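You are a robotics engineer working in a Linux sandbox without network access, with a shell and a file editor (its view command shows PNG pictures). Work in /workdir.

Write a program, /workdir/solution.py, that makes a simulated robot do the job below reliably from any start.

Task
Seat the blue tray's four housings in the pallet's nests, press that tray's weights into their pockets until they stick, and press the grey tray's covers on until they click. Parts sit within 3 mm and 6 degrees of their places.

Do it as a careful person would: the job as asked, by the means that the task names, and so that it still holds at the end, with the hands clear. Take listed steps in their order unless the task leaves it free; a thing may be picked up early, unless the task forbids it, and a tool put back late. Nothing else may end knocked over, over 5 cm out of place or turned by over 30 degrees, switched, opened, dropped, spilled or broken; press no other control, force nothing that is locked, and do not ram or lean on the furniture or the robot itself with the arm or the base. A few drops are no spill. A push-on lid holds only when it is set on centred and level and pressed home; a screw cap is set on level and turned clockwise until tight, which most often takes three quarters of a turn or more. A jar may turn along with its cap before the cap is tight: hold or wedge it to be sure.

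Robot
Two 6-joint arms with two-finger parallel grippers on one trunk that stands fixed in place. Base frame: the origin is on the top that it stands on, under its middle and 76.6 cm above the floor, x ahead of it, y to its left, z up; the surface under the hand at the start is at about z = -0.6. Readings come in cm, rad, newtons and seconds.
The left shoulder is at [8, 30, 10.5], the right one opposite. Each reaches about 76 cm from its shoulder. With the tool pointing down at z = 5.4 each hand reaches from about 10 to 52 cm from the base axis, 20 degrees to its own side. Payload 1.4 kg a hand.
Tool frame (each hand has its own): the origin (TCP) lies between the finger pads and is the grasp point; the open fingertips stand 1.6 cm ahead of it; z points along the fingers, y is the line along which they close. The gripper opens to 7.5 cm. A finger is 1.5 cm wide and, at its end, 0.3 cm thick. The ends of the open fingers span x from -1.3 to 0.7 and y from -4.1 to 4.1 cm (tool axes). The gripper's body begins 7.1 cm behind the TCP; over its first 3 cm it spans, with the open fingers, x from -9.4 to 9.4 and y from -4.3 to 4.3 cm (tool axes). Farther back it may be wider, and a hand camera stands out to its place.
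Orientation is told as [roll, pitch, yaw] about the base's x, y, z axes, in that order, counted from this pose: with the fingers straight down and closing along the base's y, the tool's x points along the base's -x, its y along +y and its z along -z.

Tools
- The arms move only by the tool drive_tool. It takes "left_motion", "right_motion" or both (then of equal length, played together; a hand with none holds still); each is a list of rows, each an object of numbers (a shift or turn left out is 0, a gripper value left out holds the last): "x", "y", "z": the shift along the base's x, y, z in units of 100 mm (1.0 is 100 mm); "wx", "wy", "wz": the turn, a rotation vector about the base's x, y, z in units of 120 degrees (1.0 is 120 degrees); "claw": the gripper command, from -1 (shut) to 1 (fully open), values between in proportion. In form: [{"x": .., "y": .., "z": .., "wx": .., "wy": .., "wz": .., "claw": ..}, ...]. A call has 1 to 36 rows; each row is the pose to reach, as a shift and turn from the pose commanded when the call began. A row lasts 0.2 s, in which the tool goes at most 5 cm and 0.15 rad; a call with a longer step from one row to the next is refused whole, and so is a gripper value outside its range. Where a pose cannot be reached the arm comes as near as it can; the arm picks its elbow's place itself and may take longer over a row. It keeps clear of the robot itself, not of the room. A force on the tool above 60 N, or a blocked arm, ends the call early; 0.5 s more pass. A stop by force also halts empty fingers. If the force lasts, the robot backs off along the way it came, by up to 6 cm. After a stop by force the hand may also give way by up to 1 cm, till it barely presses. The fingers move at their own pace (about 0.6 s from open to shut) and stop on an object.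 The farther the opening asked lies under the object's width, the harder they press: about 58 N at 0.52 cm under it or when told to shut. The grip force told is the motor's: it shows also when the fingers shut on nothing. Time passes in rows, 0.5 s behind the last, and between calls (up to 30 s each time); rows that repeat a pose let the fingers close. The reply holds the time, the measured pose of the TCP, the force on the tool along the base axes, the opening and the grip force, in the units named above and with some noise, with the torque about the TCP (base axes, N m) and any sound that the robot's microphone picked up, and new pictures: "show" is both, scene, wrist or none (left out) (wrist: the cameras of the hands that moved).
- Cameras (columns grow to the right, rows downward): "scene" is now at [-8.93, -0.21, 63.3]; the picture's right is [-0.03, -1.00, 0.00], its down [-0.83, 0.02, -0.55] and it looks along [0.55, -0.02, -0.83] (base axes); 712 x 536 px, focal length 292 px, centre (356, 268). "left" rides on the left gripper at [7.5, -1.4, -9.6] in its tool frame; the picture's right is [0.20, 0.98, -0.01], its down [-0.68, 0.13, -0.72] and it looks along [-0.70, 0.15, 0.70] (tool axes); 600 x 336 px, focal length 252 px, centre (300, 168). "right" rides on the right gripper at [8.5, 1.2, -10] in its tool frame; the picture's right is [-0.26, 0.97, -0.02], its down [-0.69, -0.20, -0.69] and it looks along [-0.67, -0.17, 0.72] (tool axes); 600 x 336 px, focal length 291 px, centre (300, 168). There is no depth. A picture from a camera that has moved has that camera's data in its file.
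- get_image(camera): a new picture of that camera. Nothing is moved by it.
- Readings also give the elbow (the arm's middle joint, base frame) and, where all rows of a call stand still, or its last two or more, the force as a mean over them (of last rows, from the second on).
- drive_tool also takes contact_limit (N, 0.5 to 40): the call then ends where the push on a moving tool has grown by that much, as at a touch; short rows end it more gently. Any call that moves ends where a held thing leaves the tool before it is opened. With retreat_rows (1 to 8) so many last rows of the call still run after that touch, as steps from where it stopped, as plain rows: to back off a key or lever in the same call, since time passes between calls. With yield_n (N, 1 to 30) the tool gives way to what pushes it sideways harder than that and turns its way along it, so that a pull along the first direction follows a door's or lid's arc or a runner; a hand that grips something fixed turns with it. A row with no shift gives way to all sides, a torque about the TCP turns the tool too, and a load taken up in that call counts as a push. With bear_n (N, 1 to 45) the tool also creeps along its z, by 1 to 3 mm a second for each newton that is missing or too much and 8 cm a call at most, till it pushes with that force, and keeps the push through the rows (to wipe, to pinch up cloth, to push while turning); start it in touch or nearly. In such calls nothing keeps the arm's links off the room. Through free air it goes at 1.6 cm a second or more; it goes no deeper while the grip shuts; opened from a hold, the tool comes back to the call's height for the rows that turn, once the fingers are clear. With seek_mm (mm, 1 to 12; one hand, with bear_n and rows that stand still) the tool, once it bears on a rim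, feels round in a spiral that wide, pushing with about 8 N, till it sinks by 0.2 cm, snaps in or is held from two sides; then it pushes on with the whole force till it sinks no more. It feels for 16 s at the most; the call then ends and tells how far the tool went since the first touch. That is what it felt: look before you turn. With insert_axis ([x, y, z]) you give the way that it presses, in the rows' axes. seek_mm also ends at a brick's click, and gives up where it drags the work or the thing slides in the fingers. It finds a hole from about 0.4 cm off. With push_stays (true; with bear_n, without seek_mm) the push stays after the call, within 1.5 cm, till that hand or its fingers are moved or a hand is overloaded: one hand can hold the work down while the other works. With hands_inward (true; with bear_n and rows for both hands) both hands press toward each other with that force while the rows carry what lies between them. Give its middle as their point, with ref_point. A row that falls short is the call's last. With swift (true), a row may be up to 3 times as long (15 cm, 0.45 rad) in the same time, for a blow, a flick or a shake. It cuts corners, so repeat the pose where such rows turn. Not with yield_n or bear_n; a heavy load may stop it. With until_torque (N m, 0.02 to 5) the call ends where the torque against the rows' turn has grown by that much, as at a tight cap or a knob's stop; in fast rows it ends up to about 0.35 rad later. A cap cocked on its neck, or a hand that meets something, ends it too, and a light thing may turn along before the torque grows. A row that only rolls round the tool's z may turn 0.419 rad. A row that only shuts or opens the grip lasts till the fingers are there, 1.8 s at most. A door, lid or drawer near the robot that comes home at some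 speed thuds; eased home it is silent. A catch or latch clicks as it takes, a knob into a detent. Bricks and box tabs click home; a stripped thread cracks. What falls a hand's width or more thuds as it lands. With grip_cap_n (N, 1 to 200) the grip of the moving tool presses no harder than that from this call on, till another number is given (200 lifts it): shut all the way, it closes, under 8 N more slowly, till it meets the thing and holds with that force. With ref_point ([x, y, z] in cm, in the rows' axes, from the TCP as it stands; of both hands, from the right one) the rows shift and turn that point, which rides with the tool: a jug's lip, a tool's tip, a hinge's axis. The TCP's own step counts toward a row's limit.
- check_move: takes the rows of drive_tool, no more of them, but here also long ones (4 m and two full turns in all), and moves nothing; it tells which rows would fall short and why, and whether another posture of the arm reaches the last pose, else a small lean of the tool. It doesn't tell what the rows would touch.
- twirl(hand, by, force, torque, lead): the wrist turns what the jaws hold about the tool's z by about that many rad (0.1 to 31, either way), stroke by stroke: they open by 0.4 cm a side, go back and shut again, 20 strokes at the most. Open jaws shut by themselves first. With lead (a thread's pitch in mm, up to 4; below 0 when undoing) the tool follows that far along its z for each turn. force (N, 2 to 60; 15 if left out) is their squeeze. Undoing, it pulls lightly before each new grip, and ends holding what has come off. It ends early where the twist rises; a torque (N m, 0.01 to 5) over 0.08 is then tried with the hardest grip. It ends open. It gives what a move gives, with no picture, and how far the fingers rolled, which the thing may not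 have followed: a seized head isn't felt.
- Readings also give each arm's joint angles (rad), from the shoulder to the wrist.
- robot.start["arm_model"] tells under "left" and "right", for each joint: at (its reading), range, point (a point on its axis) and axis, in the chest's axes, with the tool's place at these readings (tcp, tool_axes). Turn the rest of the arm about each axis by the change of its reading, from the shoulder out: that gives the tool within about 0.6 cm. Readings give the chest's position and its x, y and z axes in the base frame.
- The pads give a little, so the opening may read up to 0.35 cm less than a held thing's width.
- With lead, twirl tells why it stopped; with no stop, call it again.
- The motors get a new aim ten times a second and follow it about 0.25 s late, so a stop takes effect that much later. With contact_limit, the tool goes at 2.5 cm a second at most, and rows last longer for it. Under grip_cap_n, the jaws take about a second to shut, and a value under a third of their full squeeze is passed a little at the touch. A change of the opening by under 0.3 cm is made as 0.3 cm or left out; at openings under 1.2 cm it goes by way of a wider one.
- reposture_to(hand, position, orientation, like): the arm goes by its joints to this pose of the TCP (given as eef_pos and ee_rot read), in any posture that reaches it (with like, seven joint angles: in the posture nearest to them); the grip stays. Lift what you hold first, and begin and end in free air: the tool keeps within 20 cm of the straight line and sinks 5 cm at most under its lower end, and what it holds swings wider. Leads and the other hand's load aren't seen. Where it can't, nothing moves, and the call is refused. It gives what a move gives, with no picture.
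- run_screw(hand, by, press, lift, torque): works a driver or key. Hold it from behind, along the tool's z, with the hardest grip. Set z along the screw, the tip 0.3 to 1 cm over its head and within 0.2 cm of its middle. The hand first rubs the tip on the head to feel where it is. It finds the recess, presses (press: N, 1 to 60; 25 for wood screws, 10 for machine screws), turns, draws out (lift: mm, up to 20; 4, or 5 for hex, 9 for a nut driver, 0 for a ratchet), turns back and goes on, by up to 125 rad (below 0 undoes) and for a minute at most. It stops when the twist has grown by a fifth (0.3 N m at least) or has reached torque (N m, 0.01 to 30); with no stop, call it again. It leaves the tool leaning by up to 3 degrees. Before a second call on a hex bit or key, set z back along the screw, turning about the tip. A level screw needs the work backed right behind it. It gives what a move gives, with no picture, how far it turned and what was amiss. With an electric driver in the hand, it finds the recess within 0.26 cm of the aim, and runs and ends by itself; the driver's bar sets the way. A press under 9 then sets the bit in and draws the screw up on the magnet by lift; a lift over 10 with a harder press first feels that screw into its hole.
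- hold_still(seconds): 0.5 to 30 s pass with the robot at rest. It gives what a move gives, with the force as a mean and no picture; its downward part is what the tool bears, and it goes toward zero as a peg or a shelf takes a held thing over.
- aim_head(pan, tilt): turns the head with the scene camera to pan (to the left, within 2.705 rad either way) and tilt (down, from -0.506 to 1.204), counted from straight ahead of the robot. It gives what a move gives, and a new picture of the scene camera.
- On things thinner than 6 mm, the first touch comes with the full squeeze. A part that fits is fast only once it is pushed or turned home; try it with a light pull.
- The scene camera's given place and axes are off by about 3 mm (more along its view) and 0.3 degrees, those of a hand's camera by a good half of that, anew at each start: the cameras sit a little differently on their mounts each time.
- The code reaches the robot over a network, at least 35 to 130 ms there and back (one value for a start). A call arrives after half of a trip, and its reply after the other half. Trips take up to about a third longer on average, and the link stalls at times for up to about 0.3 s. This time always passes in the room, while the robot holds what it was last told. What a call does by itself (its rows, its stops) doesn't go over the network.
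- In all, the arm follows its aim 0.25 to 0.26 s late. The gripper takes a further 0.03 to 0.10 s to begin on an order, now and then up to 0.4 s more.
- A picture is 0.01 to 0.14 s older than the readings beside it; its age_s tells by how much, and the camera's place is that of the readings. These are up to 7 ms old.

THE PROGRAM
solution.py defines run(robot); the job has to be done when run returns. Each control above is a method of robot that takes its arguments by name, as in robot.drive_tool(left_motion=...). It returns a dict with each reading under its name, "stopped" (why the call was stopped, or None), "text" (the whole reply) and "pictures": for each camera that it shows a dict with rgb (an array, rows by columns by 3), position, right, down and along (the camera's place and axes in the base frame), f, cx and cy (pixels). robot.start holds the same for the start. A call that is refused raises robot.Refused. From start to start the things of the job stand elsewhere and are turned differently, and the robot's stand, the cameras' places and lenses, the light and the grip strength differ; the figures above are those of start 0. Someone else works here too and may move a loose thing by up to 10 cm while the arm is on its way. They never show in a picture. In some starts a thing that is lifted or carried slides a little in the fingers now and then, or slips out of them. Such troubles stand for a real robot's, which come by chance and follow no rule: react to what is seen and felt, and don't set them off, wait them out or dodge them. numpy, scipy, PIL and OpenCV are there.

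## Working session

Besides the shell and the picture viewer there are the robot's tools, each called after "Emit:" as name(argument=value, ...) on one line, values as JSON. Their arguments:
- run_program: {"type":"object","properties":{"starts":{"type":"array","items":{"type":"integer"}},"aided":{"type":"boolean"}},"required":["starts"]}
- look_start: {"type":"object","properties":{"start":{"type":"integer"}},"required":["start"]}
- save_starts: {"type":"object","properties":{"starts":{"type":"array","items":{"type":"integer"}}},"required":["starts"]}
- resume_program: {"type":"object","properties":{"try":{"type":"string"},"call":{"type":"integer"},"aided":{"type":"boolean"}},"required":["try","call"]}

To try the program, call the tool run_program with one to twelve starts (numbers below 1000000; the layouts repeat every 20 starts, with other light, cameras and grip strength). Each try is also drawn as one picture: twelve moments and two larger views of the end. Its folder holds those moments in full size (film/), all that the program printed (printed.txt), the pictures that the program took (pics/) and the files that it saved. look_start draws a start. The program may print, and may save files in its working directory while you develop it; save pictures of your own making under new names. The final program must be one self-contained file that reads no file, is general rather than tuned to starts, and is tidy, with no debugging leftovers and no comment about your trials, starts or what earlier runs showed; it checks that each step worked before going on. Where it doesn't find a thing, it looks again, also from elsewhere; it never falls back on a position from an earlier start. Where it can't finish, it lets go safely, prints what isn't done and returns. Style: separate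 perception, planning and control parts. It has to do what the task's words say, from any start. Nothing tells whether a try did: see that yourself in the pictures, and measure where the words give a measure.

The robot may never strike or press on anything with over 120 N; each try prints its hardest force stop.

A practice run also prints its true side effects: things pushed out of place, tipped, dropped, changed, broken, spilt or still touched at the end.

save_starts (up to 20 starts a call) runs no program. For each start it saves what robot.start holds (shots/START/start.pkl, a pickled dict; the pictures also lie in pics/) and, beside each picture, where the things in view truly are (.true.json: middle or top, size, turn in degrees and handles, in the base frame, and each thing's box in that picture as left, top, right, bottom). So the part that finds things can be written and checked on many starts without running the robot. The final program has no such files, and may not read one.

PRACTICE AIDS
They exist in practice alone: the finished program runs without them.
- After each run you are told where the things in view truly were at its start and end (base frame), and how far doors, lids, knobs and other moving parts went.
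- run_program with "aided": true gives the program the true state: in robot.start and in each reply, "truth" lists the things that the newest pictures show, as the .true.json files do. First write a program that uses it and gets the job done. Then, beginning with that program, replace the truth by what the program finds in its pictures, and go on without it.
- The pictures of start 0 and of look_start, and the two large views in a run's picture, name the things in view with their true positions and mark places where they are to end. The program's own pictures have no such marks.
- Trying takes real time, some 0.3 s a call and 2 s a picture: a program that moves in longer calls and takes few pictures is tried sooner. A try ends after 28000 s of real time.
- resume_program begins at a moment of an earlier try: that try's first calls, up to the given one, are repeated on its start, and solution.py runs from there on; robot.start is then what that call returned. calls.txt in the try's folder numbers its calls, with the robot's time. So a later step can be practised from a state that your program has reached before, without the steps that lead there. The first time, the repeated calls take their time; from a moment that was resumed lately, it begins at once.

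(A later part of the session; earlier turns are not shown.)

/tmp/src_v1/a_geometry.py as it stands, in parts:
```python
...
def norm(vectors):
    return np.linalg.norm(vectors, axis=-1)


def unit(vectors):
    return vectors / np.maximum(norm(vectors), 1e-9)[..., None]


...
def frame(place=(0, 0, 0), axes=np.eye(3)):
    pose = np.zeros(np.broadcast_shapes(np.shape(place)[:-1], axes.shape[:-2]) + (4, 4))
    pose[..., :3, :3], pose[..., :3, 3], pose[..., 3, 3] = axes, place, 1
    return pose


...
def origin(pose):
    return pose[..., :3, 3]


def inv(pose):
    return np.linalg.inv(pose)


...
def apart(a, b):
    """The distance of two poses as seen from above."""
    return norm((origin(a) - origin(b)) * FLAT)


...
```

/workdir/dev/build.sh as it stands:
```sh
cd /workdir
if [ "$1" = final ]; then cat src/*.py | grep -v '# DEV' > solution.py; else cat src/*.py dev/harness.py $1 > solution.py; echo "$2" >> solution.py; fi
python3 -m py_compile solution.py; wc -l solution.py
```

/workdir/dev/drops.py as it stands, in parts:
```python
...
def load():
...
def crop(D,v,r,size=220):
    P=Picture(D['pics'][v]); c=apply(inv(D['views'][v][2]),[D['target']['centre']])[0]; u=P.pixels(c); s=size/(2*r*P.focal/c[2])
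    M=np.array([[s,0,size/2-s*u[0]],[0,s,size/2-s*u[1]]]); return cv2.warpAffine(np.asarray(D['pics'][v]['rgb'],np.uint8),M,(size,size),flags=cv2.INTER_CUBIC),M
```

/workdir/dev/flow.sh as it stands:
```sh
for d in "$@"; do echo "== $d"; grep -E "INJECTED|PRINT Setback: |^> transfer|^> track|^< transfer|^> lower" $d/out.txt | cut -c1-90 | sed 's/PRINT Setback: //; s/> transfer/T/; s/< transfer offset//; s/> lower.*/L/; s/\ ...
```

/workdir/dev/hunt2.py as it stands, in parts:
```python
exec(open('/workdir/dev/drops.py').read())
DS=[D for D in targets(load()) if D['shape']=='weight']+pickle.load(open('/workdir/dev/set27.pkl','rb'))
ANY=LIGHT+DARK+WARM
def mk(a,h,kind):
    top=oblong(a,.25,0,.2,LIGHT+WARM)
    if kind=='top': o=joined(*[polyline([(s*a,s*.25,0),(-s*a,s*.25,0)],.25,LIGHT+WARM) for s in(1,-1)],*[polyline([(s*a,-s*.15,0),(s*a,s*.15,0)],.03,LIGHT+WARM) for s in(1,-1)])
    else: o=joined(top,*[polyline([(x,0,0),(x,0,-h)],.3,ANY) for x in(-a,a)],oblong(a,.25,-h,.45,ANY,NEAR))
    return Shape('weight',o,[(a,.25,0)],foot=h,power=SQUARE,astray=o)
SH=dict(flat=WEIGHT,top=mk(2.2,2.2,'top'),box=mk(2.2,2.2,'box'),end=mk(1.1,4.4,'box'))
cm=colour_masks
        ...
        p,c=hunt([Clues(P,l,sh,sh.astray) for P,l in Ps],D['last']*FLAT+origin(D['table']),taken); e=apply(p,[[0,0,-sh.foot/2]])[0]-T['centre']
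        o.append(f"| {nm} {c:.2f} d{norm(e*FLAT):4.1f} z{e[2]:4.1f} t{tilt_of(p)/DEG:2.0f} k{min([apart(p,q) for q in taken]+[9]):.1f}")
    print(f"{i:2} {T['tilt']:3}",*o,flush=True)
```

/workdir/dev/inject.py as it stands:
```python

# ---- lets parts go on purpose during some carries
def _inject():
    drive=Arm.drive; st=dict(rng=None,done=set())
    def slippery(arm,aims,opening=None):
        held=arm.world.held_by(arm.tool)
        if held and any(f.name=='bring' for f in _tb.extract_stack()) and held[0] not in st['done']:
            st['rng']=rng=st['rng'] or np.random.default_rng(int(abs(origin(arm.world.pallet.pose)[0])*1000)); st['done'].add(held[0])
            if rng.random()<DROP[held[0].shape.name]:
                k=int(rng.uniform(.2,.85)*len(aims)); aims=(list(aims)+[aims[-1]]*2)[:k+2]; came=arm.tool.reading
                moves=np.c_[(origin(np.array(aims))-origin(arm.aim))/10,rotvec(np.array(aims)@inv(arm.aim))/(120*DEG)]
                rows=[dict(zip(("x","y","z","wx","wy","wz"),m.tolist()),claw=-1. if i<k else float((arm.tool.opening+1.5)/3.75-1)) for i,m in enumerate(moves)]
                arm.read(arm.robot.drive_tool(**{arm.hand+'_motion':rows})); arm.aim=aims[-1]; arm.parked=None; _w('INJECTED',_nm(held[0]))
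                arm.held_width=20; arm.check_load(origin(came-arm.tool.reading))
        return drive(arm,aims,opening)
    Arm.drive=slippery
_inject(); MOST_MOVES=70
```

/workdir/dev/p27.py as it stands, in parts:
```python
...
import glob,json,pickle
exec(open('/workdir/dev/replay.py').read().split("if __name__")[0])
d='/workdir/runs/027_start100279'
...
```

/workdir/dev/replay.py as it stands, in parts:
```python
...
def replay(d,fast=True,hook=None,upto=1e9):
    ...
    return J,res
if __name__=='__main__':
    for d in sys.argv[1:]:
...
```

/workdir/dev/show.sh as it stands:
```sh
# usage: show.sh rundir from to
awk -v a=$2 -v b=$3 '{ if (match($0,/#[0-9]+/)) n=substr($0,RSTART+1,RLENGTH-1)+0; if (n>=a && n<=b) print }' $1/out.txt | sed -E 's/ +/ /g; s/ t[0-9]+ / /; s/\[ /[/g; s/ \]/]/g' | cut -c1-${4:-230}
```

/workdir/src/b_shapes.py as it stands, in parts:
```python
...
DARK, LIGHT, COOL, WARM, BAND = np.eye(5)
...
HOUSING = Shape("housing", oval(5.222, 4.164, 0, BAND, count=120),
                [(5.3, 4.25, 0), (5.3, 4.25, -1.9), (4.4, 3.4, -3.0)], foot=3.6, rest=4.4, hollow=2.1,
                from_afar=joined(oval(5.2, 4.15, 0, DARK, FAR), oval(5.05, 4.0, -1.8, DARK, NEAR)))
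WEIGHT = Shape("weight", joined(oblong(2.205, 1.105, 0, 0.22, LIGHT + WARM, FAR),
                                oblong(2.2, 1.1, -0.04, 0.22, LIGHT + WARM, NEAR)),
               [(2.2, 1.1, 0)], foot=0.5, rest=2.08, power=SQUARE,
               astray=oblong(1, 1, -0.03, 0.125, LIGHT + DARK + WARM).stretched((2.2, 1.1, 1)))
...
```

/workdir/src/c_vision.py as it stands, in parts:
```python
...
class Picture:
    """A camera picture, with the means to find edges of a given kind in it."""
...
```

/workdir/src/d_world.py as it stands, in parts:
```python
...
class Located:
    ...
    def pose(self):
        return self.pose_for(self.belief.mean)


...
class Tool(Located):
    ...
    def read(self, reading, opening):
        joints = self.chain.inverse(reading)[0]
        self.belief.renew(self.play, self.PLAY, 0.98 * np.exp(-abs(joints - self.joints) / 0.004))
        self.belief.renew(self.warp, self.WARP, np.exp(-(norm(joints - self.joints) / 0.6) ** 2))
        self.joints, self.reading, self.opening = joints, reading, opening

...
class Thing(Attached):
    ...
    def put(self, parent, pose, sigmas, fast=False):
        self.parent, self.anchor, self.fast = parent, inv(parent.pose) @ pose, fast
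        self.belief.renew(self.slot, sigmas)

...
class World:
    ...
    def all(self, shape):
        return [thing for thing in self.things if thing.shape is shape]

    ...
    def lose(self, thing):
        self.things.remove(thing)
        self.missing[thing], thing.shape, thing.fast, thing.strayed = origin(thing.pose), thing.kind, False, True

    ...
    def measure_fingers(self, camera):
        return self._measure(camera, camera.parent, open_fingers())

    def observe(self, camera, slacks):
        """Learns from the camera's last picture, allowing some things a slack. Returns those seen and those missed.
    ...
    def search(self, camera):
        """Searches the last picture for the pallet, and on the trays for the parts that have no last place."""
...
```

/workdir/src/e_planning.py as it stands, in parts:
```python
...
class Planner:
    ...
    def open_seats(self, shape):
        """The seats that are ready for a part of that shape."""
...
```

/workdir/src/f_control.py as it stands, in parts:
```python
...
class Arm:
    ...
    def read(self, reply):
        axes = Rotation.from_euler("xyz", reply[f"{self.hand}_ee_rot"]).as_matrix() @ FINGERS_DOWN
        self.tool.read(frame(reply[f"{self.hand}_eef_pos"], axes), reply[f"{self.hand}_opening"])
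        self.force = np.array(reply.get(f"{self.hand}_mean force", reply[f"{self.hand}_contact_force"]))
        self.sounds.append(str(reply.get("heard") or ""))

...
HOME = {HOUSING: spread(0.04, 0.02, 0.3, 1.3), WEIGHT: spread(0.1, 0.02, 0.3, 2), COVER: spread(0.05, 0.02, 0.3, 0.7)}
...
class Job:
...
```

```bash
cd /workdir && sh dev/flow.sh runs/029_start*; sh dev/show.sh runs/029_start100279 18 75 170
```

```text
== runs/029_start100279
 | > track_down [41.   12.4  -0.66]
T left W9 [4 | L |  [ 1.04 -1.48 24.75  5.04] [-0.09 -0.31 -1.78]
T left W9 [3 | L |  [0.11 0.06 1.22 0.07] [ 0.07 -0.08  0.06]
T right W9 [ | L |  ok
T right C11  | L |  ok
T right C13  | L |  ok
 #18 LOOK P0:184/0.91/1 C13:128/0.90/1 C10:128/0.88/0 C11:128/0.95/0 C12:128/0.84/0 H3:74/0.76/0 H2:73/0.86/1 H5:77/0.71/1 H4:76/0.42/0 W6:60/1.00/0 W7:60/1.00/0 W8:60/1.
> track_down [41. 12.4 -0.66]
 #19 inspect.face.travel l18 [37.54 11.38 13.35] e [-0.28 0.1 0.22] F [-3 1 -1] o 7.49
 #20 LOOK H5:97/1.00/0 P0:76/0.99/2 W8:60/1.00/3 H4:61/1.00/1
 #21 inspect.face.travel l13 [40.02 8.77 13.35] e [-0.17 0. 0.17] F [0 0 1] o 7.49
 #22 LOOK
 #23 inspect.face.travel l22 [38.9 14.5 13.19] e [-0.22 -0.1 -0.09] F [4 -2 1] o 7.49
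 #24 LOOK H5:120/0.93/2 P0:121/0.90/3 H4:120/1.00/0 W8:60/1.00/0
PRINT Setback hunt True [42.44 12.22 2.32] 5.440471204077488 0.5252204494617003 0.15569988352348732
PRINT Setback foreign? 0.7527025717677608 0.20908173632990193
 #25 take_stock.park.travel l28 [8.31 66.89 15.18] e [-0.3 0.04 0.11] F [0 3 1] o 7.49
 #26 take_stock.park.travel r9 [10.05 -67.44 14.71] e [0.01 -0.09 0.18] F [-1 4 -2] o 7.49
 #27 LOOK P0:188/0.93/0 C13:128/0.91/0 C10:128/0.88/0 C11:128/0.93/0 C12:128/0.85/0 H3:74/0.81/0 H2:73/0.89/1 H5:77/0.66/0 H4:76/0.36/0 W6:60/1.00/0 W7:60/1.00/0 W8:60/1.
 #28 inspect.face.travel r22 [34.36 -16.3 16.9] e [0.05 0.16 0.02] F [2 2 0] o 7.49
 #29 LOOK H4:120/0.79/9 H5:101/0.93/6 P0:74/0.97/5 H3:54/0.89/1 C11:59/0.97/5 W8:58/1.00/0 W9:56/1.00/4 W6:19/1.00/1
 H4 err [-0.24 -0.18 0.02] yaw -0.5 tilt 0.1/0
< take_stock missing
 #30 use.park.travel r16 [19.55 -52.15 14.48] e [-0.02 0.06 -0.07] F [1 -2 1] o 7.49
> transfer left W9 [41.9 11. 2.38]
 #31 g.pick.travel l24 [42. 11.73 7.64] e [-0.38 -0.03 -0.05] F [4 -3 1] o 2.18
 #32 LOOK W9:56/1.00/0
 W9 err [-0.09 0.09 0.72] yaw -0.0 tilt 1.7/90
 #33 pick.settle.steer l4 [42.33 11.75 5.06] e [-0.17 0.02 0.23] F [2 -1 1] o 2.18
 #34 pick.settle.steer l2 [42.51 11.73 4.99] e [0.01 -0.01 0.16] F [-2 1 2] o 2.18
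 #35 LOOK W9:56/1.00/0
 W9 err [-0.08 0.1 0.71] yaw -0.1 tilt 1.3/90
 #36 close_on.settle.steer l3 [42.63 11.88 3.04] e [0.16 0.04 0.05] F [-1 1 1] o 2.18
 #37 pick.close_on.grip l3 [42.64 11.87 2.99] e [0.17 0.03 0.] F [-3 1 1] o 0.38
 #38 pick.rise.steer l3 [42.56 11.86 4.31] e [-0.07 -0.03 -0.18] F [0 0 -2] o 0.38
 #39 LOOK
 W9 err [-0.06 0.01 0.83] yaw -0.1 tilt 1.5/88 inhand [0. 0. -0. 0. -0. -0.]
> place left W9 [41.9 11. 2.38]
 #40 place.bring.travel l8 [41.83 10.18 6.79] e [-0.12 -0.12 0.14] F [-4 3 -1] o 0.38
 #41 LOOK
 W9 err [-0.24 -0.26 0.67] yaw -1.0 tilt 24.3/66 inhand [0. 0. -0. 0. -0. -0.]
> lower left W9 [41.9 11. 2.38]
 #42 g.lower.travel l6 [41.87 10.27 4.14] e [-0.11 -0.02 0.32] F [-1 1 1] o 0.38
 #43 lower.settle.steer l2 [41.86 10.22 3.92] e [-0.12 -0.06 0.11] F [-1 0 0] o 0.38
 #44 LOOK
 W9 err [-0.23 -0.17 0.62] yaw -0.9 tilt 24.4/65 inhand [0. 0. -0. 0. -0. -0.]
 #45 g.lower.steer l2 [41.94 10.28 3.5] e [-0.05 0. 0.09] F [0 1 1] o 0.38
< lower offset [0.15 0.32 0.84 0.02] [-0.05 -0.01 0.35]
> let_go left W9 [41.9 11. 2.38]
 #46 let_go.release.grip l3 [42.01 10.19 3.31] e [0.02 -0.09 -0.1] F [-4 3 0] o 2.21
 #47 let_go.rise.steer l3 [41.96 10.27 4.74] e [-0.04 0.06 -0.07] F [-3 2 -1] o 2.21
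 #48 LOOK W9:53/1.00/1
 W9 err [-0.19 0.19 -0.15] yaw 0.4 tilt 0.5/0
< let_go offset [1.04 -1.48 24.75 5.04] [-0.09 -0.31 -1.78]
< transfer offset [1.04 -1.48 24.75 5.04] [-0.09 -0.31 -1.78]
> transfer left W9 [30.2 11.4 0.68]
 #49 g.pick.travel l7 [41.85 10.55 5.82] e [-0.16 0.18 0.] F [1 0 0] o 3.1
 #50 LOOK W9:60/1.00/1
 W9 err [-0.24 0.06 -0.08] yaw 0.4 tilt 0.3/0
 #51 pick.settle.steer l4 [42.13 10.13 3.33] e [0.11 0.03 0.22] F [0 0 1] o 3.1
 #52 pick.settle.steer l2 [42. 10.13 3.06] e [-0.01 0.02 -0.03] F [2 -1 0] o 3.1
 #53 LOOK W9:64/0.98/1
 W9 err [-0.21 0.03 -0.1] yaw 0.3 tilt 0.3/0
 #54 close_on.settle.steer l3 [41.96 10.11 2.17] e [-0.03 0.09 0.19] F [0 0 2] o 3.1
 #55 close_on.settle.steer l2 [41.94 10.04 2.01] e [-0.05 0.01 0.03] F [-3 3 1] o 3.1
 #56 pick.close_on.grip l3 [41.93 10.02 2.] e [-0.06 -0.01 0.02] F [-4 3 0] o 2.08
 #57 pick.rise.steer l3 [41.94 10.1 3.28] e [0.02 0.07 -0.22] F [0 1 -1] o 2.08
 #58 LOOK W9:27/1.00/1
 W9 err [-0.21 0.03 0.05] yaw 0.6 tilt 0.5/0 inhand [-0.11 -0.04 -0.02 0.3 0.39 0.25]
> place left W9 [30.2 11.4 0.68]
 #59 place.bring.travel l12 [30.47 10.63 5.5] e [-0.12 -0.1 -0.08] F [3 -2 -1] o 2.08
 #60 LOOK W9:28/1.00/1 P0:81/0.94/0 H3:58/0.98/2 W6:42/1.00/0
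 W9 err [-0.23 0.1 0.12] yaw 0.1 tilt 0.9/1 inhand [-0.11 -0. -0.01 0.39 0.59 0.25]
> lower left W9 [30.2 11.4 0.68]
 #61 g.lower.travel l5 [30.41 10.81 2.97] e [-0.19 0.1 0.3] F [0 0 1] o 2.08
 #62 lower.settle.steer l2 [30.5 10.74 2.68] e [-0.09 0.02 0.01] F [-2 2 1] o 2.08
 #63 LOOK W9:29/1.00/1 P0:53/0.94/1
 W9 err [-0.25 0.09 0.02] yaw 0.6 tilt 0.5/0 inhand [-0.11 -0.02 -0. 0.44 0.6 0.36]
 #64 g.lower.steer l2 [30.71 10.68 2.35] e [0.07 -0.07 0.11] F [0 0 1] o 2.08
< lower offset [0.09 0.36 0.41 0.62] [0.06 -0.07 0.36]
> let_go left W9 [30.2 11.4 0.68]
 #65 let_go.release.grip l3 [30.65 10.74 2.23] e [0.01 -0.01 -0.01] F [0 -1 1] o 3.07
 #66 let_go.rise.steer l3 [30.73 10.7 3.75] e [0.09 -0.06 0.02] F [-2 0 0] o 3.07
 #67 LOOK W9:64/1.00/0 P0:55/0.95/2
 W9 err [-0.24 0.12 -0.] yaw -0.1 tilt 1.2/0
< let_go offset [0.11 0.06 1.22 0.07] [0.07 -0.08 0.06]
< transfer offset [0.11 0.06 1.22 0.07] [0.07 -0.08 0.06]
 #68 use.park.travel l23 [18.53 52.88 14.67] e [0.1 0.16 -0.03] F [1 3 1] o 3.07
> transfer right W9 [37.57 -15.15 2.73]
 #69 g.pick.travel r27 [30.83 10.86 6.09] e [0.16 0.06 0.14] F [-1 -1 1] o 3.14
 #70 LOOK W9:64/1.00/0 H3:77/1.00/1 P0:83/0.99/2 W6:57/1.00/0
 W9 err [-0.23 0.11 0.01] yaw 0.0 tilt 1.1/0
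 #71 pick.settle.steer r4 [30.39 10.27 3.02] e [-0.28 -0.29 -0.3] F [3 5 0] o 3.14
 #72 pick.settle.steer r2 [30.53 10.71 3.36] e [-0.12 0.08 0.08] F [-2 -3 -1] o 3.14
 #73 LOOK W9:64/0.98/1 P0:76/0.87/1 W6:20/0.50/0
 W9 err [-0.24 0.11 0.01] yaw -0.2 tilt 0.9/0
 #74 close_on.settle.steer r3 [30.66 10.71 2.63] e [0.02 0.03 0.37] F [-1 1 1] o 3.14
 #75 close_on.settle.steer r2 [30.69 10.76 2.33] e [0.05 0.08 0.09] F [-4 -6 0] o 3.14
```

```bash
cd /workdir && sh dev/build.sh dev/inject.py "DROP=dict(housing=.3,weight=.6,cover=.3)"
```

```text
1903 solution.py
```

Emit:
run_program(starts=[50,52,54,56,57,58,61,65], aided=true)

```text
start 50: the program ran to its end; ended at 914 s after 559 calls; force stops 0; side effects: none; picture: runs/030_start50/film.png
truly, at the start (base frame, cm): nest pallet middle [34.0, -8.3, 0.7], turned -96.0 degrees; speaker housing middle [31.1, 13.0, 2.0], turned -29.0 degrees; speaker housing middle [33.2, 23.5, 2.0], turned 5.0 degrees; speaker housing middle [43.3, 11.1, 2.0], turned -147.0 degrees; speaker housing middle [46.4, 22.9, 2.0], turned 53.0 degrees; ballast weight middle [53.4, 8.5, 1.2], turned 179.0 degrees; housing cover middle [37.5, -26.7, 0.7], turned -47.0 degrees; ballast weight middle [53.6, 14.2, 1.2], turned 175.0 degrees; housing cover middle [38.8, -38.0, 0.7], turned 36.0 degrees; ballast weight middle [54.9, 18.9, 1.2], turned -38.0 degrees; housing cover middle [25.5, -25.4, 0.7], turned -52.0 degrees; ballast weight middle [55.3, 24.2, 1.2], turned 5.0 degrees; housing cover middle [23.9, -36.9, 0.7], turned 125.0 degrees; mobile phone middle [45.6, 34.0, 0.3], turned -95.0 degrees; work board middle [47.3, 27.3, -0.4], turned -96.0 degrees; cover tray middle [31.1, -31.8, -0.1], turned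 -97.0 degrees
truly, at the end (base frame, cm): nest pallet middle [34.0, -8.3, 0.7], turned -96.0 degrees; speaker housing middle [27.2, -12.8, 2.4], turned -5.0 degrees; speaker housing middle [28.3, -2.5, 2.4], turned -6.0 degrees; speaker housing middle [39.6, -14.1, 2.4], turned 175.0 degrees; speaker housing middle [40.6, -3.8, 2.4], turned -8.0 degrees; ballast weight middle [39.6, -14.1, 2.5], turned 174.0 degrees; housing cover middle [39.8, -14.1, 4.5], turned -5.0 degrees; housing cover middle [40.4, -3.8, 4.5], turned 174.0 degrees; housing cover middle [28.5, -2.5, 4.5], turned -6.0 degrees; ballast weight middle [40.6, -3.8, 2.5], turned -10.0 degrees; housing cover middle [27.0, -12.8, 4.5], turned 175.0 degrees; steel weight middle [22.8, -54.2, 1.0], turned 36.0 degrees; steel weight middle [23.8, -55.3, 1.3], turned 24.0 degrees; steel weight middle [22.3, -57.5, 0.7], turned -5.0 degrees; steel weight middle [27.0, -57.5, 2.0], turned -67.0 degrees; steel weight middle [27.6, -55.3, 1.4], turned 32.0 degrees
truly, parts that move: kitchen scale tare button slides from 0 (shut) to 2 (open) mm: -0 at the start, -0 to -0 on the way, -0 at the end
All housings are seated, with their weights stuck and their covers clicked on.
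real 1433 cpu 175

start 52: the program ran to its end; ended at 553 s after 382 calls; force stops 0; side effects: none; picture: runs/030_start52/film.png
truly, at the start (base frame, cm): nest pallet middle [29.8, 1.5, 1.0], turned -83.0 degrees; speaker housing middle [24.5, 20.5, 2.3], turned 7.0 degrees; speaker housing middle [23.5, 33.6, 2.3], turned 23.0 degrees; speaker housing middle [37.6, 22.9, 2.3], turned -32.0 degrees; speaker housing middle [36.5, 34.3, 2.3], turned -164.0 degrees; ballast weight middle [46.8, 20.7, 1.5], turned 176.0 degrees; housing cover middle [39.6, -17.3, 1.0], turned 152.0 degrees; ballast weight middle [45.6, 25.8, 1.5], turned -1.0 degrees; housing cover middle [41.3, -29.6, 1.0], turned -161.0 degrees; ballast weight middle [46.3, 31.2, 1.5], turned 3.0 degrees; housing cover middle [27.5, -18.4, 1.0], turned -130.0 degrees; ballast weight middle [45.1, 36.7, 1.5], turned -1.0 degrees; housing cover middle [28.8, -30.1, 1.0], turned 60.0 degrees; housing tray middle [33.1, 27.7, 0.7], turned 93.0 degrees; work board middle [36.3, 38.3, -0.1], turned -84.0 degrees; cover tray middle [33.4, -23.6, 0.1], turned -84.0 degrees
truly, at the end (base frame, cm): nest pallet middle [29.8, 1.5, 1.0], turned -83.0 degrees; speaker housing middle [24.3, -4.4, 2.7], turned 5.0 degrees; speaker housing middle [23.0, 6.0, 2.7], turned 7.0 degrees; speaker housing middle [36.5, -2.9, 2.7], turned 6.0 degrees; speaker housing middle [35.4, 7.5, 2.7], turned -173.0 degrees; ballast weight middle [36.5, -2.9, 2.7], turned -173.0 degrees; housing cover middle [22.8, 6.0, 4.8], turned -174.0 degrees; housing cover middle [36.3, -3.0, 4.8], turned -174.0 degrees; ballast weight middle [35.4, 7.5, 2.7], turned 7.0 degrees; housing cover middle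 [35.2, 7.4, 4.8], turned -174.0 degrees; housing cover middle [24.1, -4.4, 4.8], turned -174.0 degrees; steel weight middle [30.1, -53.3, 1.2], turned -58.0 degrees; steel weight middle [29.9, -49.9, 1.0], turned 7.0 degrees; steel weight middle [29.6, -46.5, 1.2], turned 49.0 degrees; steel weight middle [30.9, -47.4, 1.6], turned 36.0 degrees; steel weight middle [33.7, -49.9, 1.6], turned -161.0 degrees
truly, parts that move: kitchen scale tare button slides from 0 (shut) to 2 (open) mm: -0 at the start, -0 to -0 on the way, -0 at the end
All housings are seated, with their weights stuck and their covers clicked on.
real 936 cpu 81

start 54: the program ran to its end; ended at 848 s after 565 calls; force stops 0; side effects: none; picture: runs/030_start54/film.png
truly, at the start (base frame, cm): nest pallet middle [33.1, 4.2, 1.1], turned -96.0 degrees; speaker housing middle [30.8, 27.5, 2.4], turned -7.0 degrees; speaker housing middle [29.9, 38.3, 2.4], turned 77.0 degrees; speaker housing middle [43.0, 25.7, 2.4], turned 168.0 degrees; speaker housing middle [43.9, 38.1, 2.4], turned 20.0 degrees; ballast weight middle [53.1, 21.6, 1.6], turned 152.0 degrees; housing cover middle [39.2, -14.0, 1.1], turned 157.0 degrees; ballast weight middle [53.4, 27.6, 1.6], turned 173.0 degrees; housing cover middle [37.1, -25.3, 1.1], turned -130.0 degrees; ballast weight middle [54.0, 32.3, 1.6], turned 163.0 degrees; housing cover middle [21.5, -12.4, 1.2], turned -6.0 degrees; ballast weight middle [54.8, 37.7, 1.6], turned 174.0 degrees; housing cover middle [25.9, -22.6, 1.1], turned 84.0 degrees; housing tray middle [41.1, 31.2, 0.8], turned 84.0 degrees; steel weight middle [30.9, -38.7, 1.4], turned -12.0 degrees; work board middle [47.3, 40.8, 0.0], turned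 -96.0 degrees
truly, at the end (base frame, cm): nest pallet middle [33.1, 4.2, 1.1], turned -96.0 degrees; speaker housing middle [26.3, -0.3, 2.8], turned -6.0 degrees; speaker housing middle [27.4, 10.1, 2.8], turned -5.0 degrees; speaker housing middle [38.8, -1.6, 2.8], turned 174.0 degrees; speaker housing middle [39.8, 8.7, 2.8], turned -6.0 degrees; housing cover middle [26.1, -0.3, 4.9], turned 174.0 degrees; housing cover middle [38.6, -1.6, 4.9], turned 174.0 degrees; ballast weight middle [38.8, -1.6, 2.9], turned 174.0 degrees; housing cover middle [40.0, 8.7, 4.9], turned -7.0 degrees; housing cover middle [27.6, 10.1, 4.9], turned -5.0 degrees; steel weight middle [24.1, -52.4, 2.2], turned 78.0 degrees; steel weight middle [22.7, -54.8, 1.9], turned -52.0 degrees; steel weight middle [24.0, -52.8, 1.7], turned 128.0 degrees; steel weight middle [22.4, -52.2, 1.1], turned 7.0 degrees; steel weight middle [21.3, -47.3, 1.3], turned -71.0 degrees; steel weight middle [22.9, -55.8, 1.4], turned -158.0 degrees
truly, parts that move: kitchen scale tare button slides from 0 (shut) to 2 (open) mm: -0 at the start, -0 to -0 on the way, -0 at the end
All housings are seated, with their weights stuck and their covers clicked on.
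real 1352 cpu 135

start 56: the program ran to its end; ended at 718 s after 442 calls; force stops 0; side effects: none; picture: runs/030_start56/film.png
truly, at the start (base frame, cm): nest pallet middle [32.1, 4.9, 0.4], turned -86.0 degrees; speaker housing middle [25.6, 23.7, 1.7], turned 12.0 degrees; speaker housing middle [23.8, 36.6, 1.7], turned 58.0 degrees; speaker housing middle [37.5, 26.4, 1.7], turned 142.0 degrees; speaker housing middle [40.0, 37.2, 1.7], turned 48.0 degrees; ballast weight middle [48.2, 23.7, 1.0], turned -3.0 degrees; housing cover middle [37.2, -13.4, 0.4], turned -157.0 degrees; ballast weight middle [48.9, 28.5, 1.0], turned 179.0 degrees; housing cover middle [39.5, -24.7, 0.4], turned -67.0 degrees; ballast weight middle [48.8, 34.3, 1.0], turned -174.0 degrees; housing cover middle [25.6, -12.7, 0.5], turned 38.0 degrees; ballast weight middle [48.6, 39.6, 1.0], turned 9.0 degrees; housing cover middle [26.4, -23.9, 0.4], turned 7.0 degrees; housing tray middle [35.5, 31.2, 0.1], turned 90.0 degrees; steel weight middle [33.6, -39.3, 0.7], turned -5.0 degrees; steel weight middle [41.4, -43.2, 1.1], turned -124.0 degrees
truly, at the end (base frame, cm): nest pallet middle [32.0, 4.9, 0.4], turned -86.0 degrees; speaker housing middle [26.2, -0.8, 2.1], turned 5.0 degrees; speaker housing middle [25.5, 9.6, 2.1], turned 4.0 degrees; speaker housing middle [38.6, 0.2, 2.1], turned -175.0 degrees; speaker housing middle [37.9, 10.5, 2.1], turned 5.0 degrees; housing cover middle [25.3, 9.5, 4.3], turned -176.0 degrees; housing cover middle [38.8, 0.2, 4.3], turned 5.0 degrees; housing cover middle [37.7, 10.5, 4.3], turned -174.0 degrees; ballast weight middle [38.6, 0.2, 2.2], turned -174.0 degrees; housing cover middle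 [26.4, -0.8, 4.3], turned 4.0 degrees; steel weight middle [25.1, -49.0, 0.7], turned -64.0 degrees; steel weight middle [26.8, -53.8, 0.4], turned 14.0 degrees; steel weight middle [28.5, -53.8, 1.6], turned 85.0 degrees; steel weight middle [27.4, -56.3, 1.3], turned -45.0 degrees; steel weight middle [28.4, -54.2, 1.1], turned 134.0 degrees; steel weight middle [25.2, -45.6, 0.4], turned 1.0 degrees
truly, parts that move: kitchen scale tare button slides from 0 (shut) to 2 (open) mm: -0 at the start, -0 to -0 on the way, -0 at the end
All housings are seated, with their weights stuck and their covers clicked on.
real 1123 cpu 128

start 57: the program ran to its end; ended at 662 s after 448 calls; force stops 0; side effects: none; picture: runs/030_start57/film.png
truly, at the start (base frame, cm): nest pallet middle [32.7, 1.1, 0.4], turned -89.0 degrees; speaker housing middle [24.6, 21.3, 1.7], turned 28.0 degrees; speaker housing middle [25.0, 31.4, 1.7], turned -162.0 degrees; speaker housing middle [39.3, 21.3, 1.7], turned 116.0 degrees; speaker housing middle [37.2, 33.3, 1.7], turned -163.0 degrees; ballast weight middle [48.0, 19.2, 1.0], turned -4.0 degrees; housing cover middle [36.8, -17.7, 0.4], turned -92.0 degrees; ballast weight middle [47.5, 24.6, 1.0], turned 7.0 degrees; housing cover middle [38.3, -28.8, 0.4], turned -168.0 degrees; ballast weight middle [47.4, 29.5, 1.0], turned 13.0 degrees; housing cover middle [22.0, -16.4, 0.5], turned 177.0 degrees; ballast weight middle [48.0, 34.3, 1.0], turned -166.0 degrees; housing cover middle [23.8, -30.3, 0.4], turned -8.0 degrees; housing tray middle [34.8, 26.8, 0.1], turned 90.0 degrees; work board middle [40.5, 36.9, -0.7], turned -89.0 degrees; cover tray middle [30.8, -24.1, -0.4], turned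 -82.0 degrees
truly, at the end (base frame, cm): nest pallet middle [32.7, 1.1, 0.4], turned -89.0 degrees; speaker housing middle [39.0, -3.9, 2.1], turned 1.0 degrees; speaker housing middle [26.3, 6.2, 2.1], turned -179.0 degrees; speaker housing middle [26.6, -4.2, 2.1], turned -179.0 degrees; speaker housing middle [38.7, 6.4, 2.1], turned -179.0 degrees; ballast weight middle [38.7, 6.4, 2.2], turned 1.0 degrees; housing cover middle [38.5, 6.4, 4.3], turned -178.0 degrees; housing cover middle [38.8, -3.9, 4.3], turned -179.0 degrees; housing cover middle [26.1, 6.2, 4.3], turned 179.0 degrees; ballast weight middle [39.0, -3.9, 2.2], turned -177.0 degrees; housing cover middle [26.8, -4.2, 4.3], turned 1.0 degrees; steel weight middle [26.4, -53.9, 0.7], turned -63.0 degrees; steel weight middle [26.5, -50.5, 0.4], turned 2.0 degrees; steel weight middle [26.5, -47.1, 0.7], turned 44.0 degrees; steel weight middle [27.7, -48.0, 1.1], turned 31.0 degrees; steel weight middle [30.3, -50.8, 1.1], turned -166.0 degrees
All housings are seated, with their weights stuck and their covers clicked on.
real 1089 cpu 127

start 58: the program ran to its end; ended at 828 s after 495 calls; force stops 0; side effects: none; picture: runs/030_start58/film.png
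truly, at the start (base frame, cm): nest pallet middle [30.5, -2.6, 1.1], turned -91.0 degrees; speaker housing middle [26.3, 19.7, 2.5], turned 16.0 degrees; speaker housing middle [20.8, 29.6, 2.5], turned 111.0 degrees; speaker housing middle [38.3, 20.7, 2.5], turned -106.0 degrees; speaker housing middle [35.5, 31.9, 2.5], turned 14.0 degrees; ballast weight middle [47.3, 18.3, 1.7], turned 9.0 degrees; housing cover middle [40.3, -20.6, 1.2], turned 66.0 degrees; ballast weight middle [46.4, 23.8, 1.7], turned -161.0 degrees; housing cover middle [40.8, -31.8, 1.2], turned 146.0 degrees; ballast weight middle [46.2, 29.0, 1.7], turned -178.0 degrees; housing cover middle [28.3, -21.0, 1.2], turned -139.0 degrees; ballast weight middle [46.1, 34.5, 1.7], turned -167.0 degrees; housing cover middle [26.8, -32.5, 1.2], turned -167.0 degrees; housing tray middle [33.8, 25.8, 0.9], turned 93.0 degrees; cover tray middle [33.7, -26.5, 0.3], turned -88.0 degrees; work board middle [37.3, 35.9, 0.1], turned -90.0 degrees
truly, at the end (base frame, cm): nest pallet middle [30.5, -2.6, 1.1], turned -91.0 degrees; speaker housing middle [24.2, -7.7, 2.9], turned -1.0 degrees; speaker housing middle [24.4, 2.7, 2.9], turned 178.0 degrees; speaker housing middle [36.6, -7.9, 2.9], turned 179.0 degrees; speaker housing middle [36.9, 2.5, 2.9], turned -1.0 degrees; ballast weight middle [36.6, -7.9, 2.9], turned -2.0 degrees; housing cover middle [37.1, 2.5, 5.0], turned -1.0 degrees; ballast weight middle [36.9, 2.5, 2.9], turned 178.0 degrees; housing cover middle [36.4, -7.9, 5.0], turned 179.0 degrees; housing cover middle [24.0, -7.7, 5.0], turned 178.0 degrees; housing cover middle [24.2, 2.7, 5.0], turned 178.0 degrees; steel weight middle [27.0, -52.0, 1.2], turned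 2.0 degrees; steel weight middle [27.0, -55.5, 1.4], turned -63.0 degrees; steel weight middle [27.1, -48.7, 1.4], turned 44.0 degrees; steel weight middle [28.3, -49.6, 1.8], turned 31.0 degrees; steel weight middle [30.8, -52.4, 1.8], turned -166.0 degrees
All housings are seated, with their weights stuck and their covers clicked on.
real 1300 cpu 165

start 61: the program ran to its end; ended at 952 s after 566 calls; force stops 0; side effects: none; picture: runs/030_start61/film.png
truly, at the start (base frame, cm): nest pallet middle [29.7, -1.2, 0.9], turned -92.0 degrees; speaker housing middle [28.5, 19.3, 2.2], turned 159.0 degrees; speaker housing middle [29.3, 31.3, 2.2], turned -41.0 degrees; speaker housing middle [42.9, 17.6, 2.2], turned -40.0 degrees; speaker housing middle [44.2, 29.7, 2.2], turned 52.0 degrees; ballast weight middle [50.9, 14.1, 1.5], turned 159.0 degrees; housing cover middle [36.7, -22.0, 0.9], turned 0.0 degrees; ballast weight middle [51.9, 19.0, 1.5], turned 163.0 degrees; housing cover middle [34.4, -33.6, 0.9], turned 134.0 degrees; ballast weight middle [51.9, 24.6, 1.5], turned -10.0 degrees; housing cover middle [24.9, -20.4, 0.9], turned -41.0 degrees; ballast weight middle [52.5, 30.1, 1.5], turned 164.0 degrees; housing cover middle [22.0, -32.7, 0.9], turned 2.0 degrees; housing tray middle [39.2, 23.6, 0.6], turned 83.0 degrees; work board middle [45.5, 33.3, -0.2], turned -97.0 degrees; mobile phone middle [43.8, 40.0, 0.5], turned -96.0 degrees
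truly, at the end (base frame, cm): nest pallet middle [29.7, -1.3, 0.9], turned -92.0 degrees; speaker housing middle [23.3, -6.3, 2.6], turned 178.0 degrees; speaker housing middle [23.7, 4.1, 2.6], turned -2.0 degrees; speaker housing middle [35.6, -6.7, 2.6], turned -1.0 degrees; speaker housing middle [36.2, 3.7, 2.6], turned -3.0 degrees; ballast weight middle [23.3, -6.3, 2.7], turned -2.0 degrees; housing cover middle [36.0, 3.7, 4.8], turned 177.0 degrees; housing cover middle [35.4, -6.7, 4.8], turned 178.0 degrees; housing cover middle [23.9, 4.1, 4.8], turned -2.0 degrees; ballast weight middle [35.6, -6.7, 2.7], turned 179.0 degrees; housing cover middle [23.5, -6.3, 4.8], turned -3.0 degrees; steel weight middle [24.0, -51.3, 2.2], turned -68.0 degrees; steel weight middle [18.8, -54.6, 1.2], turned -71.0 degrees; steel weight middle [20.9, -49.0, 1.6], turned 23.0 degrees; steel weight middle [19.4, -51.2, 0.9], turned -6.0 degrees; steel weight middle [23.1, -52.1, 1.6], turned -174.0 degrees
truly, parts that move: kitchen scale tare button slides from 0 (shut) to 2 (open) mm: -0 at the start, -0 to -0 on the way, -0 at the end
All housings are seated, with their weights stuck and their covers clicked on.
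real 1456 cpu 173

start 65: the program ran to its end; ended at 1340 s after 656 calls; force stops 0; side effects: none; picture: runs/030_start65/film.png
truly, at the start (base frame, cm): nest pallet middle [34.6, 1.7, 1.0], turned -86.0 degrees; speaker housing middle [29.9, 22.9, 2.3], turned -4.0 degrees; speaker housing middle [31.5, 34.1, 2.3], turned 125.0 degrees; speaker housing middle [43.8, 24.1, 2.3], turned -7.0 degrees; speaker housing middle [42.4, 36.0, 2.3], turned 9.0 degrees; ballast weight middle [52.9, 20.9, 1.6], turned 23.0 degrees; housing cover middle [42.1, -17.2, 1.0], turned 34.0 degrees; ballast weight middle [53.0, 26.3, 1.6], turned -2.0 degrees; housing cover middle [41.5, -27.9, 1.0], turned -170.0 degrees; ballast weight middle [52.7, 30.7, 1.6], turned 12.0 degrees; housing cover middle [29.7, -16.4, 1.0], turned -45.0 degrees; ballast weight middle [52.7, 36.5, 1.6], turned -174.0 degrees; housing cover middle [27.7, -26.8, 1.0], turned 146.0 degrees; housing tray middle [40.0, 28.5, 0.7], turned 90.0 degrees; cover tray middle [34.2, -22.4, 0.2], turned -91.0 degrees; work board middle [44.6, 38.7, -0.1], turned -91.0 degrees
truly, at the end (base frame, cm): nest pallet middle [34.6, 1.7, 1.0], turned -86.0 degrees; speaker housing middle [28.7, -3.8, 2.7], turned 4.0 degrees; speaker housing middle [28.1, 6.6, 2.7], turned -177.0 degrees; speaker housing middle [41.1, -3.0, 2.7], turned 3.0 degrees; speaker housing middle [40.4, 7.4, 2.9], turned 0.0 degrees; ballast weight middle [37.8, 2.5, 3.1], turned 82.0 degrees; housing cover middle [40.3, 7.5, 5.1], turned -179.0 degrees; housing cover middle [41.5, -27.9, 1.0], turned -170.0 degrees; housing cover middle [28.9, -3.8, 4.9], turned 3.0 degrees; housing cover middle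 [28.3, 6.6, 4.9], turned 5.0 degrees; steel weight middle [27.4, -51.5, 1.3], turned -65.0 degrees; steel weight middle [27.6, -48.1, 1.0], turned 0.0 degrees; steel weight middle [28.9, -45.7, 1.7], turned 30.0 degrees; steel weight middle [27.8, -44.7, 1.3], turned 42.0 degrees; steel weight middle [29.1, -56.3, 1.0], turned 13.0 degrees; steel weight middle [30.8, -56.4, 2.2], turned 84.0 degrees
truly, parts that move: kitchen scale tare button slides from 0 (shut) to 2 (open) mm: -0 at the start, -0 to -0 on the way, -0 at the end
Not done: 1 weight(s), 1 cover(s)
real 1924 cpu 339
```

```bash
cd /workdir && grep -h INJECTED runs/030_*/out.txt | cut -c1-10 | sort | uniq -c; sh dev/flow.sh runs/030_start65 | cut -c1-210; grep -h "Setback hunt" runs/030_start65/out.txt | awk '{print}' | sed -E 's/(\.[0-9]{2})[0-9]+/\1/g; s/PRINT Setback hunt//'; grep -c "hunt True" runs/030_*/out.txt; grep -n -B1 "INJECTED" runs/030_start65/out.txt | cut -c1-60
```

```text
     11 INJECTED C
      5 INJECTED H
     24 INJECTED W
== runs/030_start65

T left H2 [2 | L |  [0.05 0.01 0.27 0.65] [-0.04 -0.03  0.01]
T left H3 [4 | L |  [0.02 0.01 0.07 0.91] [-0.01 -0.02  0.01]
T left H4 [2 | L |  [0.03 0.01 0.1  0.69] [ 0.02 -0.02  0.01]
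T left H5 [4 | L |  [0.05 0.01 0.14 0.41] [-0.01 -0.04  0.01]
T left W9 [2 | INJECTED W9 | a weight slipped out of the fingers. | > track_down [38.8  13.49 -0.27]
T left W9 [2 | L |  ok
T left W6 [2 | L |  ok
T left W7 [4 | INJECTED W7 | a weight slipped out of the fingers. | > track_down [43.31 -0.16 -0.31]
T right W7 [ | the fingers missed a weight. | > track_down [41.22 -4.02 -0.28]
T left W8 [4 | INJECTED W8 | a weight slipped out of the fingers. | > track_down [44.95 18.94 -0.28]
T left W7 [4 | L |  ok
T right C11  | INJECTED C11 | a cover slipped out of the fingers. | > track_down [ 39.52 -13.62  -0.32]
T right C11  | L | L | L |  ok
T right C10  | INJECTED C10 | a cover slipped out of the fingers. | > track_down [27.3  -0.79 -0.31]
T right C10  | L |  ok
T right C12  | a cover isn't where it was seen. | > track_down [ 27.69 -27.74  -0.3 ]
T right C12  | INJECTED C12 | a cover slipped out of the fingers. | > track_down [30.31 -7.54 -0.29]
T right C12  | L |  ok
 False [38.26 14.36  0.21] -2.76 2.81 0.17
 False [35.31 -0.47  3.11] 43.44 14.50 0.46
 False [40.73 -3.92  3.06] 5.42 6.34 0.40
 False [51.41 -9.75  4.68] -114.18 0.71 0.46
 False [52.61 -9.19  3.68] 59.10 11.35 0.41
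 False [51.42 -9.82  4.62] 81.06 4.96 0.43
 False [36.1   3.8   2.12] -35.74 28.40 0.42
 False [34.66  3.56  4.57] -40.34 20.72 0.43
 False [ 50.63 -19.46   4.67] -19.59 21.81 0.41
 False [ 51.29 -19.56   3.83] -7.53 20.87 0.42
 False [ 50.28 -19.72   5.01] -0.37 26.41 0.41
 False [ 51.08 -20.37   4.04] -15.21 20.63 0.43
 False [50.87 10.88 -0.43] -83.96 13.69 0.52
 False [51.09  5.77  4.55] -54.82 25.52 0.46
 False [51.24  6.03  2.35] 41.24 23.55 0.43
 False [43.84 11.64  1.72] -2.45 25.05 0.50
 False [49.68  5.64  3.34] 31.55 19.44 0.46
 False [46.42 20.71  0.23] -0.00 25.23 0.59
 False [ 39.66 -12.42   2.67] 53.19 26.59 0.23
 False [29.54 -3.77  5.01] -22.62 4.32 0.34
 False [ 29.79 -24.41   1.04] -32.68 0.58 0.17
 False [ 33.05 -11.57   2.72] 3.61 30.55 0.31
runs/030_start50/out.txt:0
runs/030_start52/out.txt:0
runs/030_start54/out.txt:0
runs/030_start56/out.txt:0
runs/030_start57/out.txt:0
runs/030_start58/out.txt:0
runs/030_start61/out.txt:0
runs/030_start65/out.txt:0
173-  #106 t158 place.bring.travel l11 [35.07 11.18  7.71] e
174:INJECTED W9
--
304-  #193 t284 place.bring.travel l15 [40.92 -3.62  8.06] e
305:INJECTED W7
--
471-  #310 t625 place.bring.travel l9 [42.9  15.42  7.52] e 
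472:INJECTED W8
--
608-  #403 t860 place.bring.travel r10 [37.89 -9.83  8.88] e
609:INJECTED C11
--
747-  #502 t1015 place.bring.travel r10 [27.17  3.69 10.18] 
748:INJECTED C10
--
872-  #585 t1196 place.bring.travel r11 [30.64 -3.1  10.33] 
873:INJECTED C12
```

```bash
cd /workdir && export OMP_NUM_THREADS=1; python3 - <<'E'
exec(open('/workdir/dev/drops.py').read())
L=pickle.load(open('runs/030_start65/log.pkl','rb')); row=[]; last=None
for n in range(190,len(L)):
    if L[n][0]=='get_image':
        T=[(x['centre'],x['yaw'],x['tilt']) for x in L[n][2]['truth'] if x['name']=='ballast weight' and norm(np.array(x['centre'])-[37.8,2.5,3.1])<4.5]
        if T and T!=last: print(n,T); last=T
        if len(row)<4:
            data=list(L[n][2]['pictures'].values())[0]; row.append((n,data))
c=None
ims=[]
for n in range(195,215):
    if L[n][0]=='get_image' and len(ims)<4:
        data=list(L[n][2]['pictures'].values())[0]; D=dict(pics=[data],views=[(0,0,Picture(data).told)],target=dict(centre=[37.8,2.5,3.1])); ims.append(crop(D,0,8,280)[0])
cv2.imwrite('v/a.png',np.hstack(ims)[...,::-1])
E
```

```text
195 [([38.7, 1.4, 3.1], -71.0, 107)]
242 [([38.1, 2.5, 3.1], 85.0, 71)]
383 [([38.1, 2.5, 3.1], 84.0, 70)]
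391 [([38.1, 2.5, 3.1], 84.0, 71)]
450 [([38.1, 2.5, 3.1], 83.0, 70)]
473 [([38.0, 2.5, 3.1], 82.0, 70)]
492 [([37.8, 2.5, 3.1], 82.0, 68)]
```

View /workdir/v/a.png

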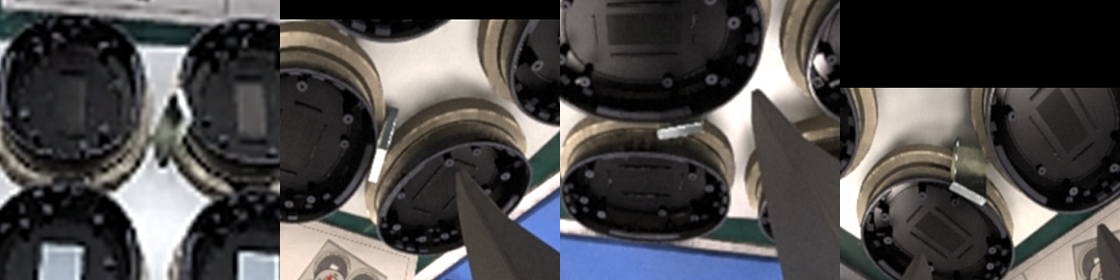

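```bash
cd /workdir && export OMP_NUM_THREADS=1; cat > dev/p65.py <<'E'
import pickle
exec(open('/workdir/dev/replay.py').read().split("if __name__")[0])
L=pickle.load(open('/workdir/runs/030_start65/log.pkl','rb')); st=L[0][2]; pickle.dump(st,open('/workdir/dev/st65.pkl','wb'))
class R: start=st
J=Job(R); W=J.world
N=[n for n in range(len(L)) if L[n][0]=='get_image']; pic=lambda n:(L[n][1]['camera'],L[n][2]['pictures'][L[n][1]['camera']])
def take(n):
    c,D=pic(n); cam=W.cameras[c]
    if cam.parent: cam.parent.read(Picture(D).told@inv(cam.anchor),7.5)
    cam.take(D); return cam
cam=take(N[0]); W.observe(cam,{}); W.search(cam)
for n in N[1:7]: cam=take(n); W.measure_fingers(cam); W.observe(cam,{})
for h,s in zip(W.all(HOUSING),J.planner.open_seats(HOUSING)): h.put(s.parent,s.pose,HOME[HOUSING],True)
ws=W.all(WEIGHT); W.lose(ws[1]); W.lose(ws[2])
for w,s in zip(W.all(WEIGHT),sorted(J.planner.open_seats(WEIGHT),key=lambda s:s.pose[0,3])): w.put(s.parent,s.pose,HOME[WEIGHT],True)
sc=take(195); W.observe(sc,{}); out=[]; M=[n for n in N if 195<n<300 and pic(n)[0]!='scene' and L[n-1][2][pic(n)[0]+'_opening']>7]; print(M)
for k in range(0,min(len(M)-2,15),3):
    V=[];P=[]
    for n in M[k:k+3]: cam=take(n); W.observe(cam,{}); V.append((n,pic(n)[0],cam.pose,cam.picture.blocked)); P.append(pic(n)[1])
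    last=np.mean([origin(v[2]@frame(26*unit(np.array([0,-.25,1])))) for v in V],axis=0); print(M[k],last)
    V.append((195,'scene',sc.pose,sc.picture.blocked)); P.append(pic(195)[1])
    out.append(dict(shape='weight',last=last,views=V,pics=P,things=[(t.shape.name,t.pose) for t in W.things],table=W.table.pose,first=pic(N[0])[1],target=dict(centre=[38.7,1.4,3.1] if M[k]<225 else [38.1,2.5,3.1],tilt=107)))
pickle.dump(out,open('/workdir/dev/set65.pkl','wb'))
E
python3 dev/p65.py
python3 - <<'E'
s=open('/workdir/dev/hunt2.py').read()
s=s.replace("'/workdir/dev/set27.pkl','rb'))","'/workdir/dev/set27.pkl','rb'))+pickle.load(open('/workdir/dev/set65.pkl','rb'))")
s=s.replace("SH=dict(flat=WEIGHT,top=mk(2.2,2.2,'top'),box=mk(2.2,2.2,'box'),end=mk(1.1,4.4,'box'))","SH=dict(end=mk(1.1,4.4,'top'))").replace("],.25,LIGHT+WARM) for","],a/8.8,LIGHT+WARM) for")
s=s.replace(" k{min([apart(p,q) for q in taken]+[9]):.1f}","").replace('| {nm} ','')
open('/workdir/dev/hunt4.py','w').write(s)
E
(timeout 500 python3 dev/hunt4.py 0 2 > /tmp/h0 2>&1 & timeout 500 python3 dev/hunt4.py 1 2 > /tmp/h1 2>&1; wait); sort -n /tmp/h0 /tmp/h1 | paste - - -
```

```text
[197, 199, 201, 203, 205, 207, 244, 246, 248, 250, 252, 254, 256, 258, 260, 263, 265, 267, 270, 272, 274, 276, 278, 280, 285, 288, 291, 293]
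197 [43.27 -0.31 -0.43]
203 [35.39 -0.16 -0.37]
244 [41.32 -4.19 -0.33]
250 [51.24 -9.9  -0.49]
256 [33.29 -3.93 -0.43]
 0  15 0.46 d14.7 z 2.9 t16	 1   0 0.50 d10.5 z 1.5 t15	 2   0 0.55 d11.8 z 6.8 t 9
 3   0 0.43 d10.2 z 1.9 t11	 4  17 0.58 d12.7 z 5.9 t 6	 5 133 0.46 d16.8 z 1.2 t11
 6  34 0.44 d 9.4 z 1.5 t10	 7  24 0.40 d 1.9 z-0.6 t16	 8  22 0.39 d 5.6 z 1.9 t14
 9  10 0.45 d11.6 z 1.6 t18	10  22 0.37 d 5.5 z 1.5 t 8	11 159 0.50 d 3.8 z-0.6 t30
12 173 0.47 d 9.2 z 0.8 t 5	13   0 0.63 d 1.5 z-1.4 t15	14 180 0.43 d 8.7 z 1.9 t15
15  90 0.43 d 8.4 z 1.0 t 4	16   0 0.63 d11.4 z 5.1 t23	17  25 0.44 d 6.6 z 2.0 t13
18  12 0.53 d13.6 z 1.1 t15	19  22 0.58 d13.5 z 2.3 t 8	20  30 0.46 d12.5 z 2.2 t14
21   0 0.40 d13.1 z 1.3 t 9	22  27 0.38 d 1.7 z-0.8 t 9	23  90 0.61 d10.2 z 4.5 t14
24  90 0.43 d18.5 z 2.0 t10	25  90 0.42 d22.9 z-0.6 t10	26  90 0.42 d19.0 z-0.7 t10
27  90 0.57 d12.8 z 2.6 t 9	28  90 0.51 d22.3 z 1.4 t28	29 107 0.33 d 1.0 z-0.0 t10
30 107 0.30 d 1.6 z-0.1 t 8	31 107 0.39 d 0.4 z 0.0 t13	32 107 0.43 d17.2 z-0.6 t27
33 107 0.50 d 2.5 z-2.0 t26		
```

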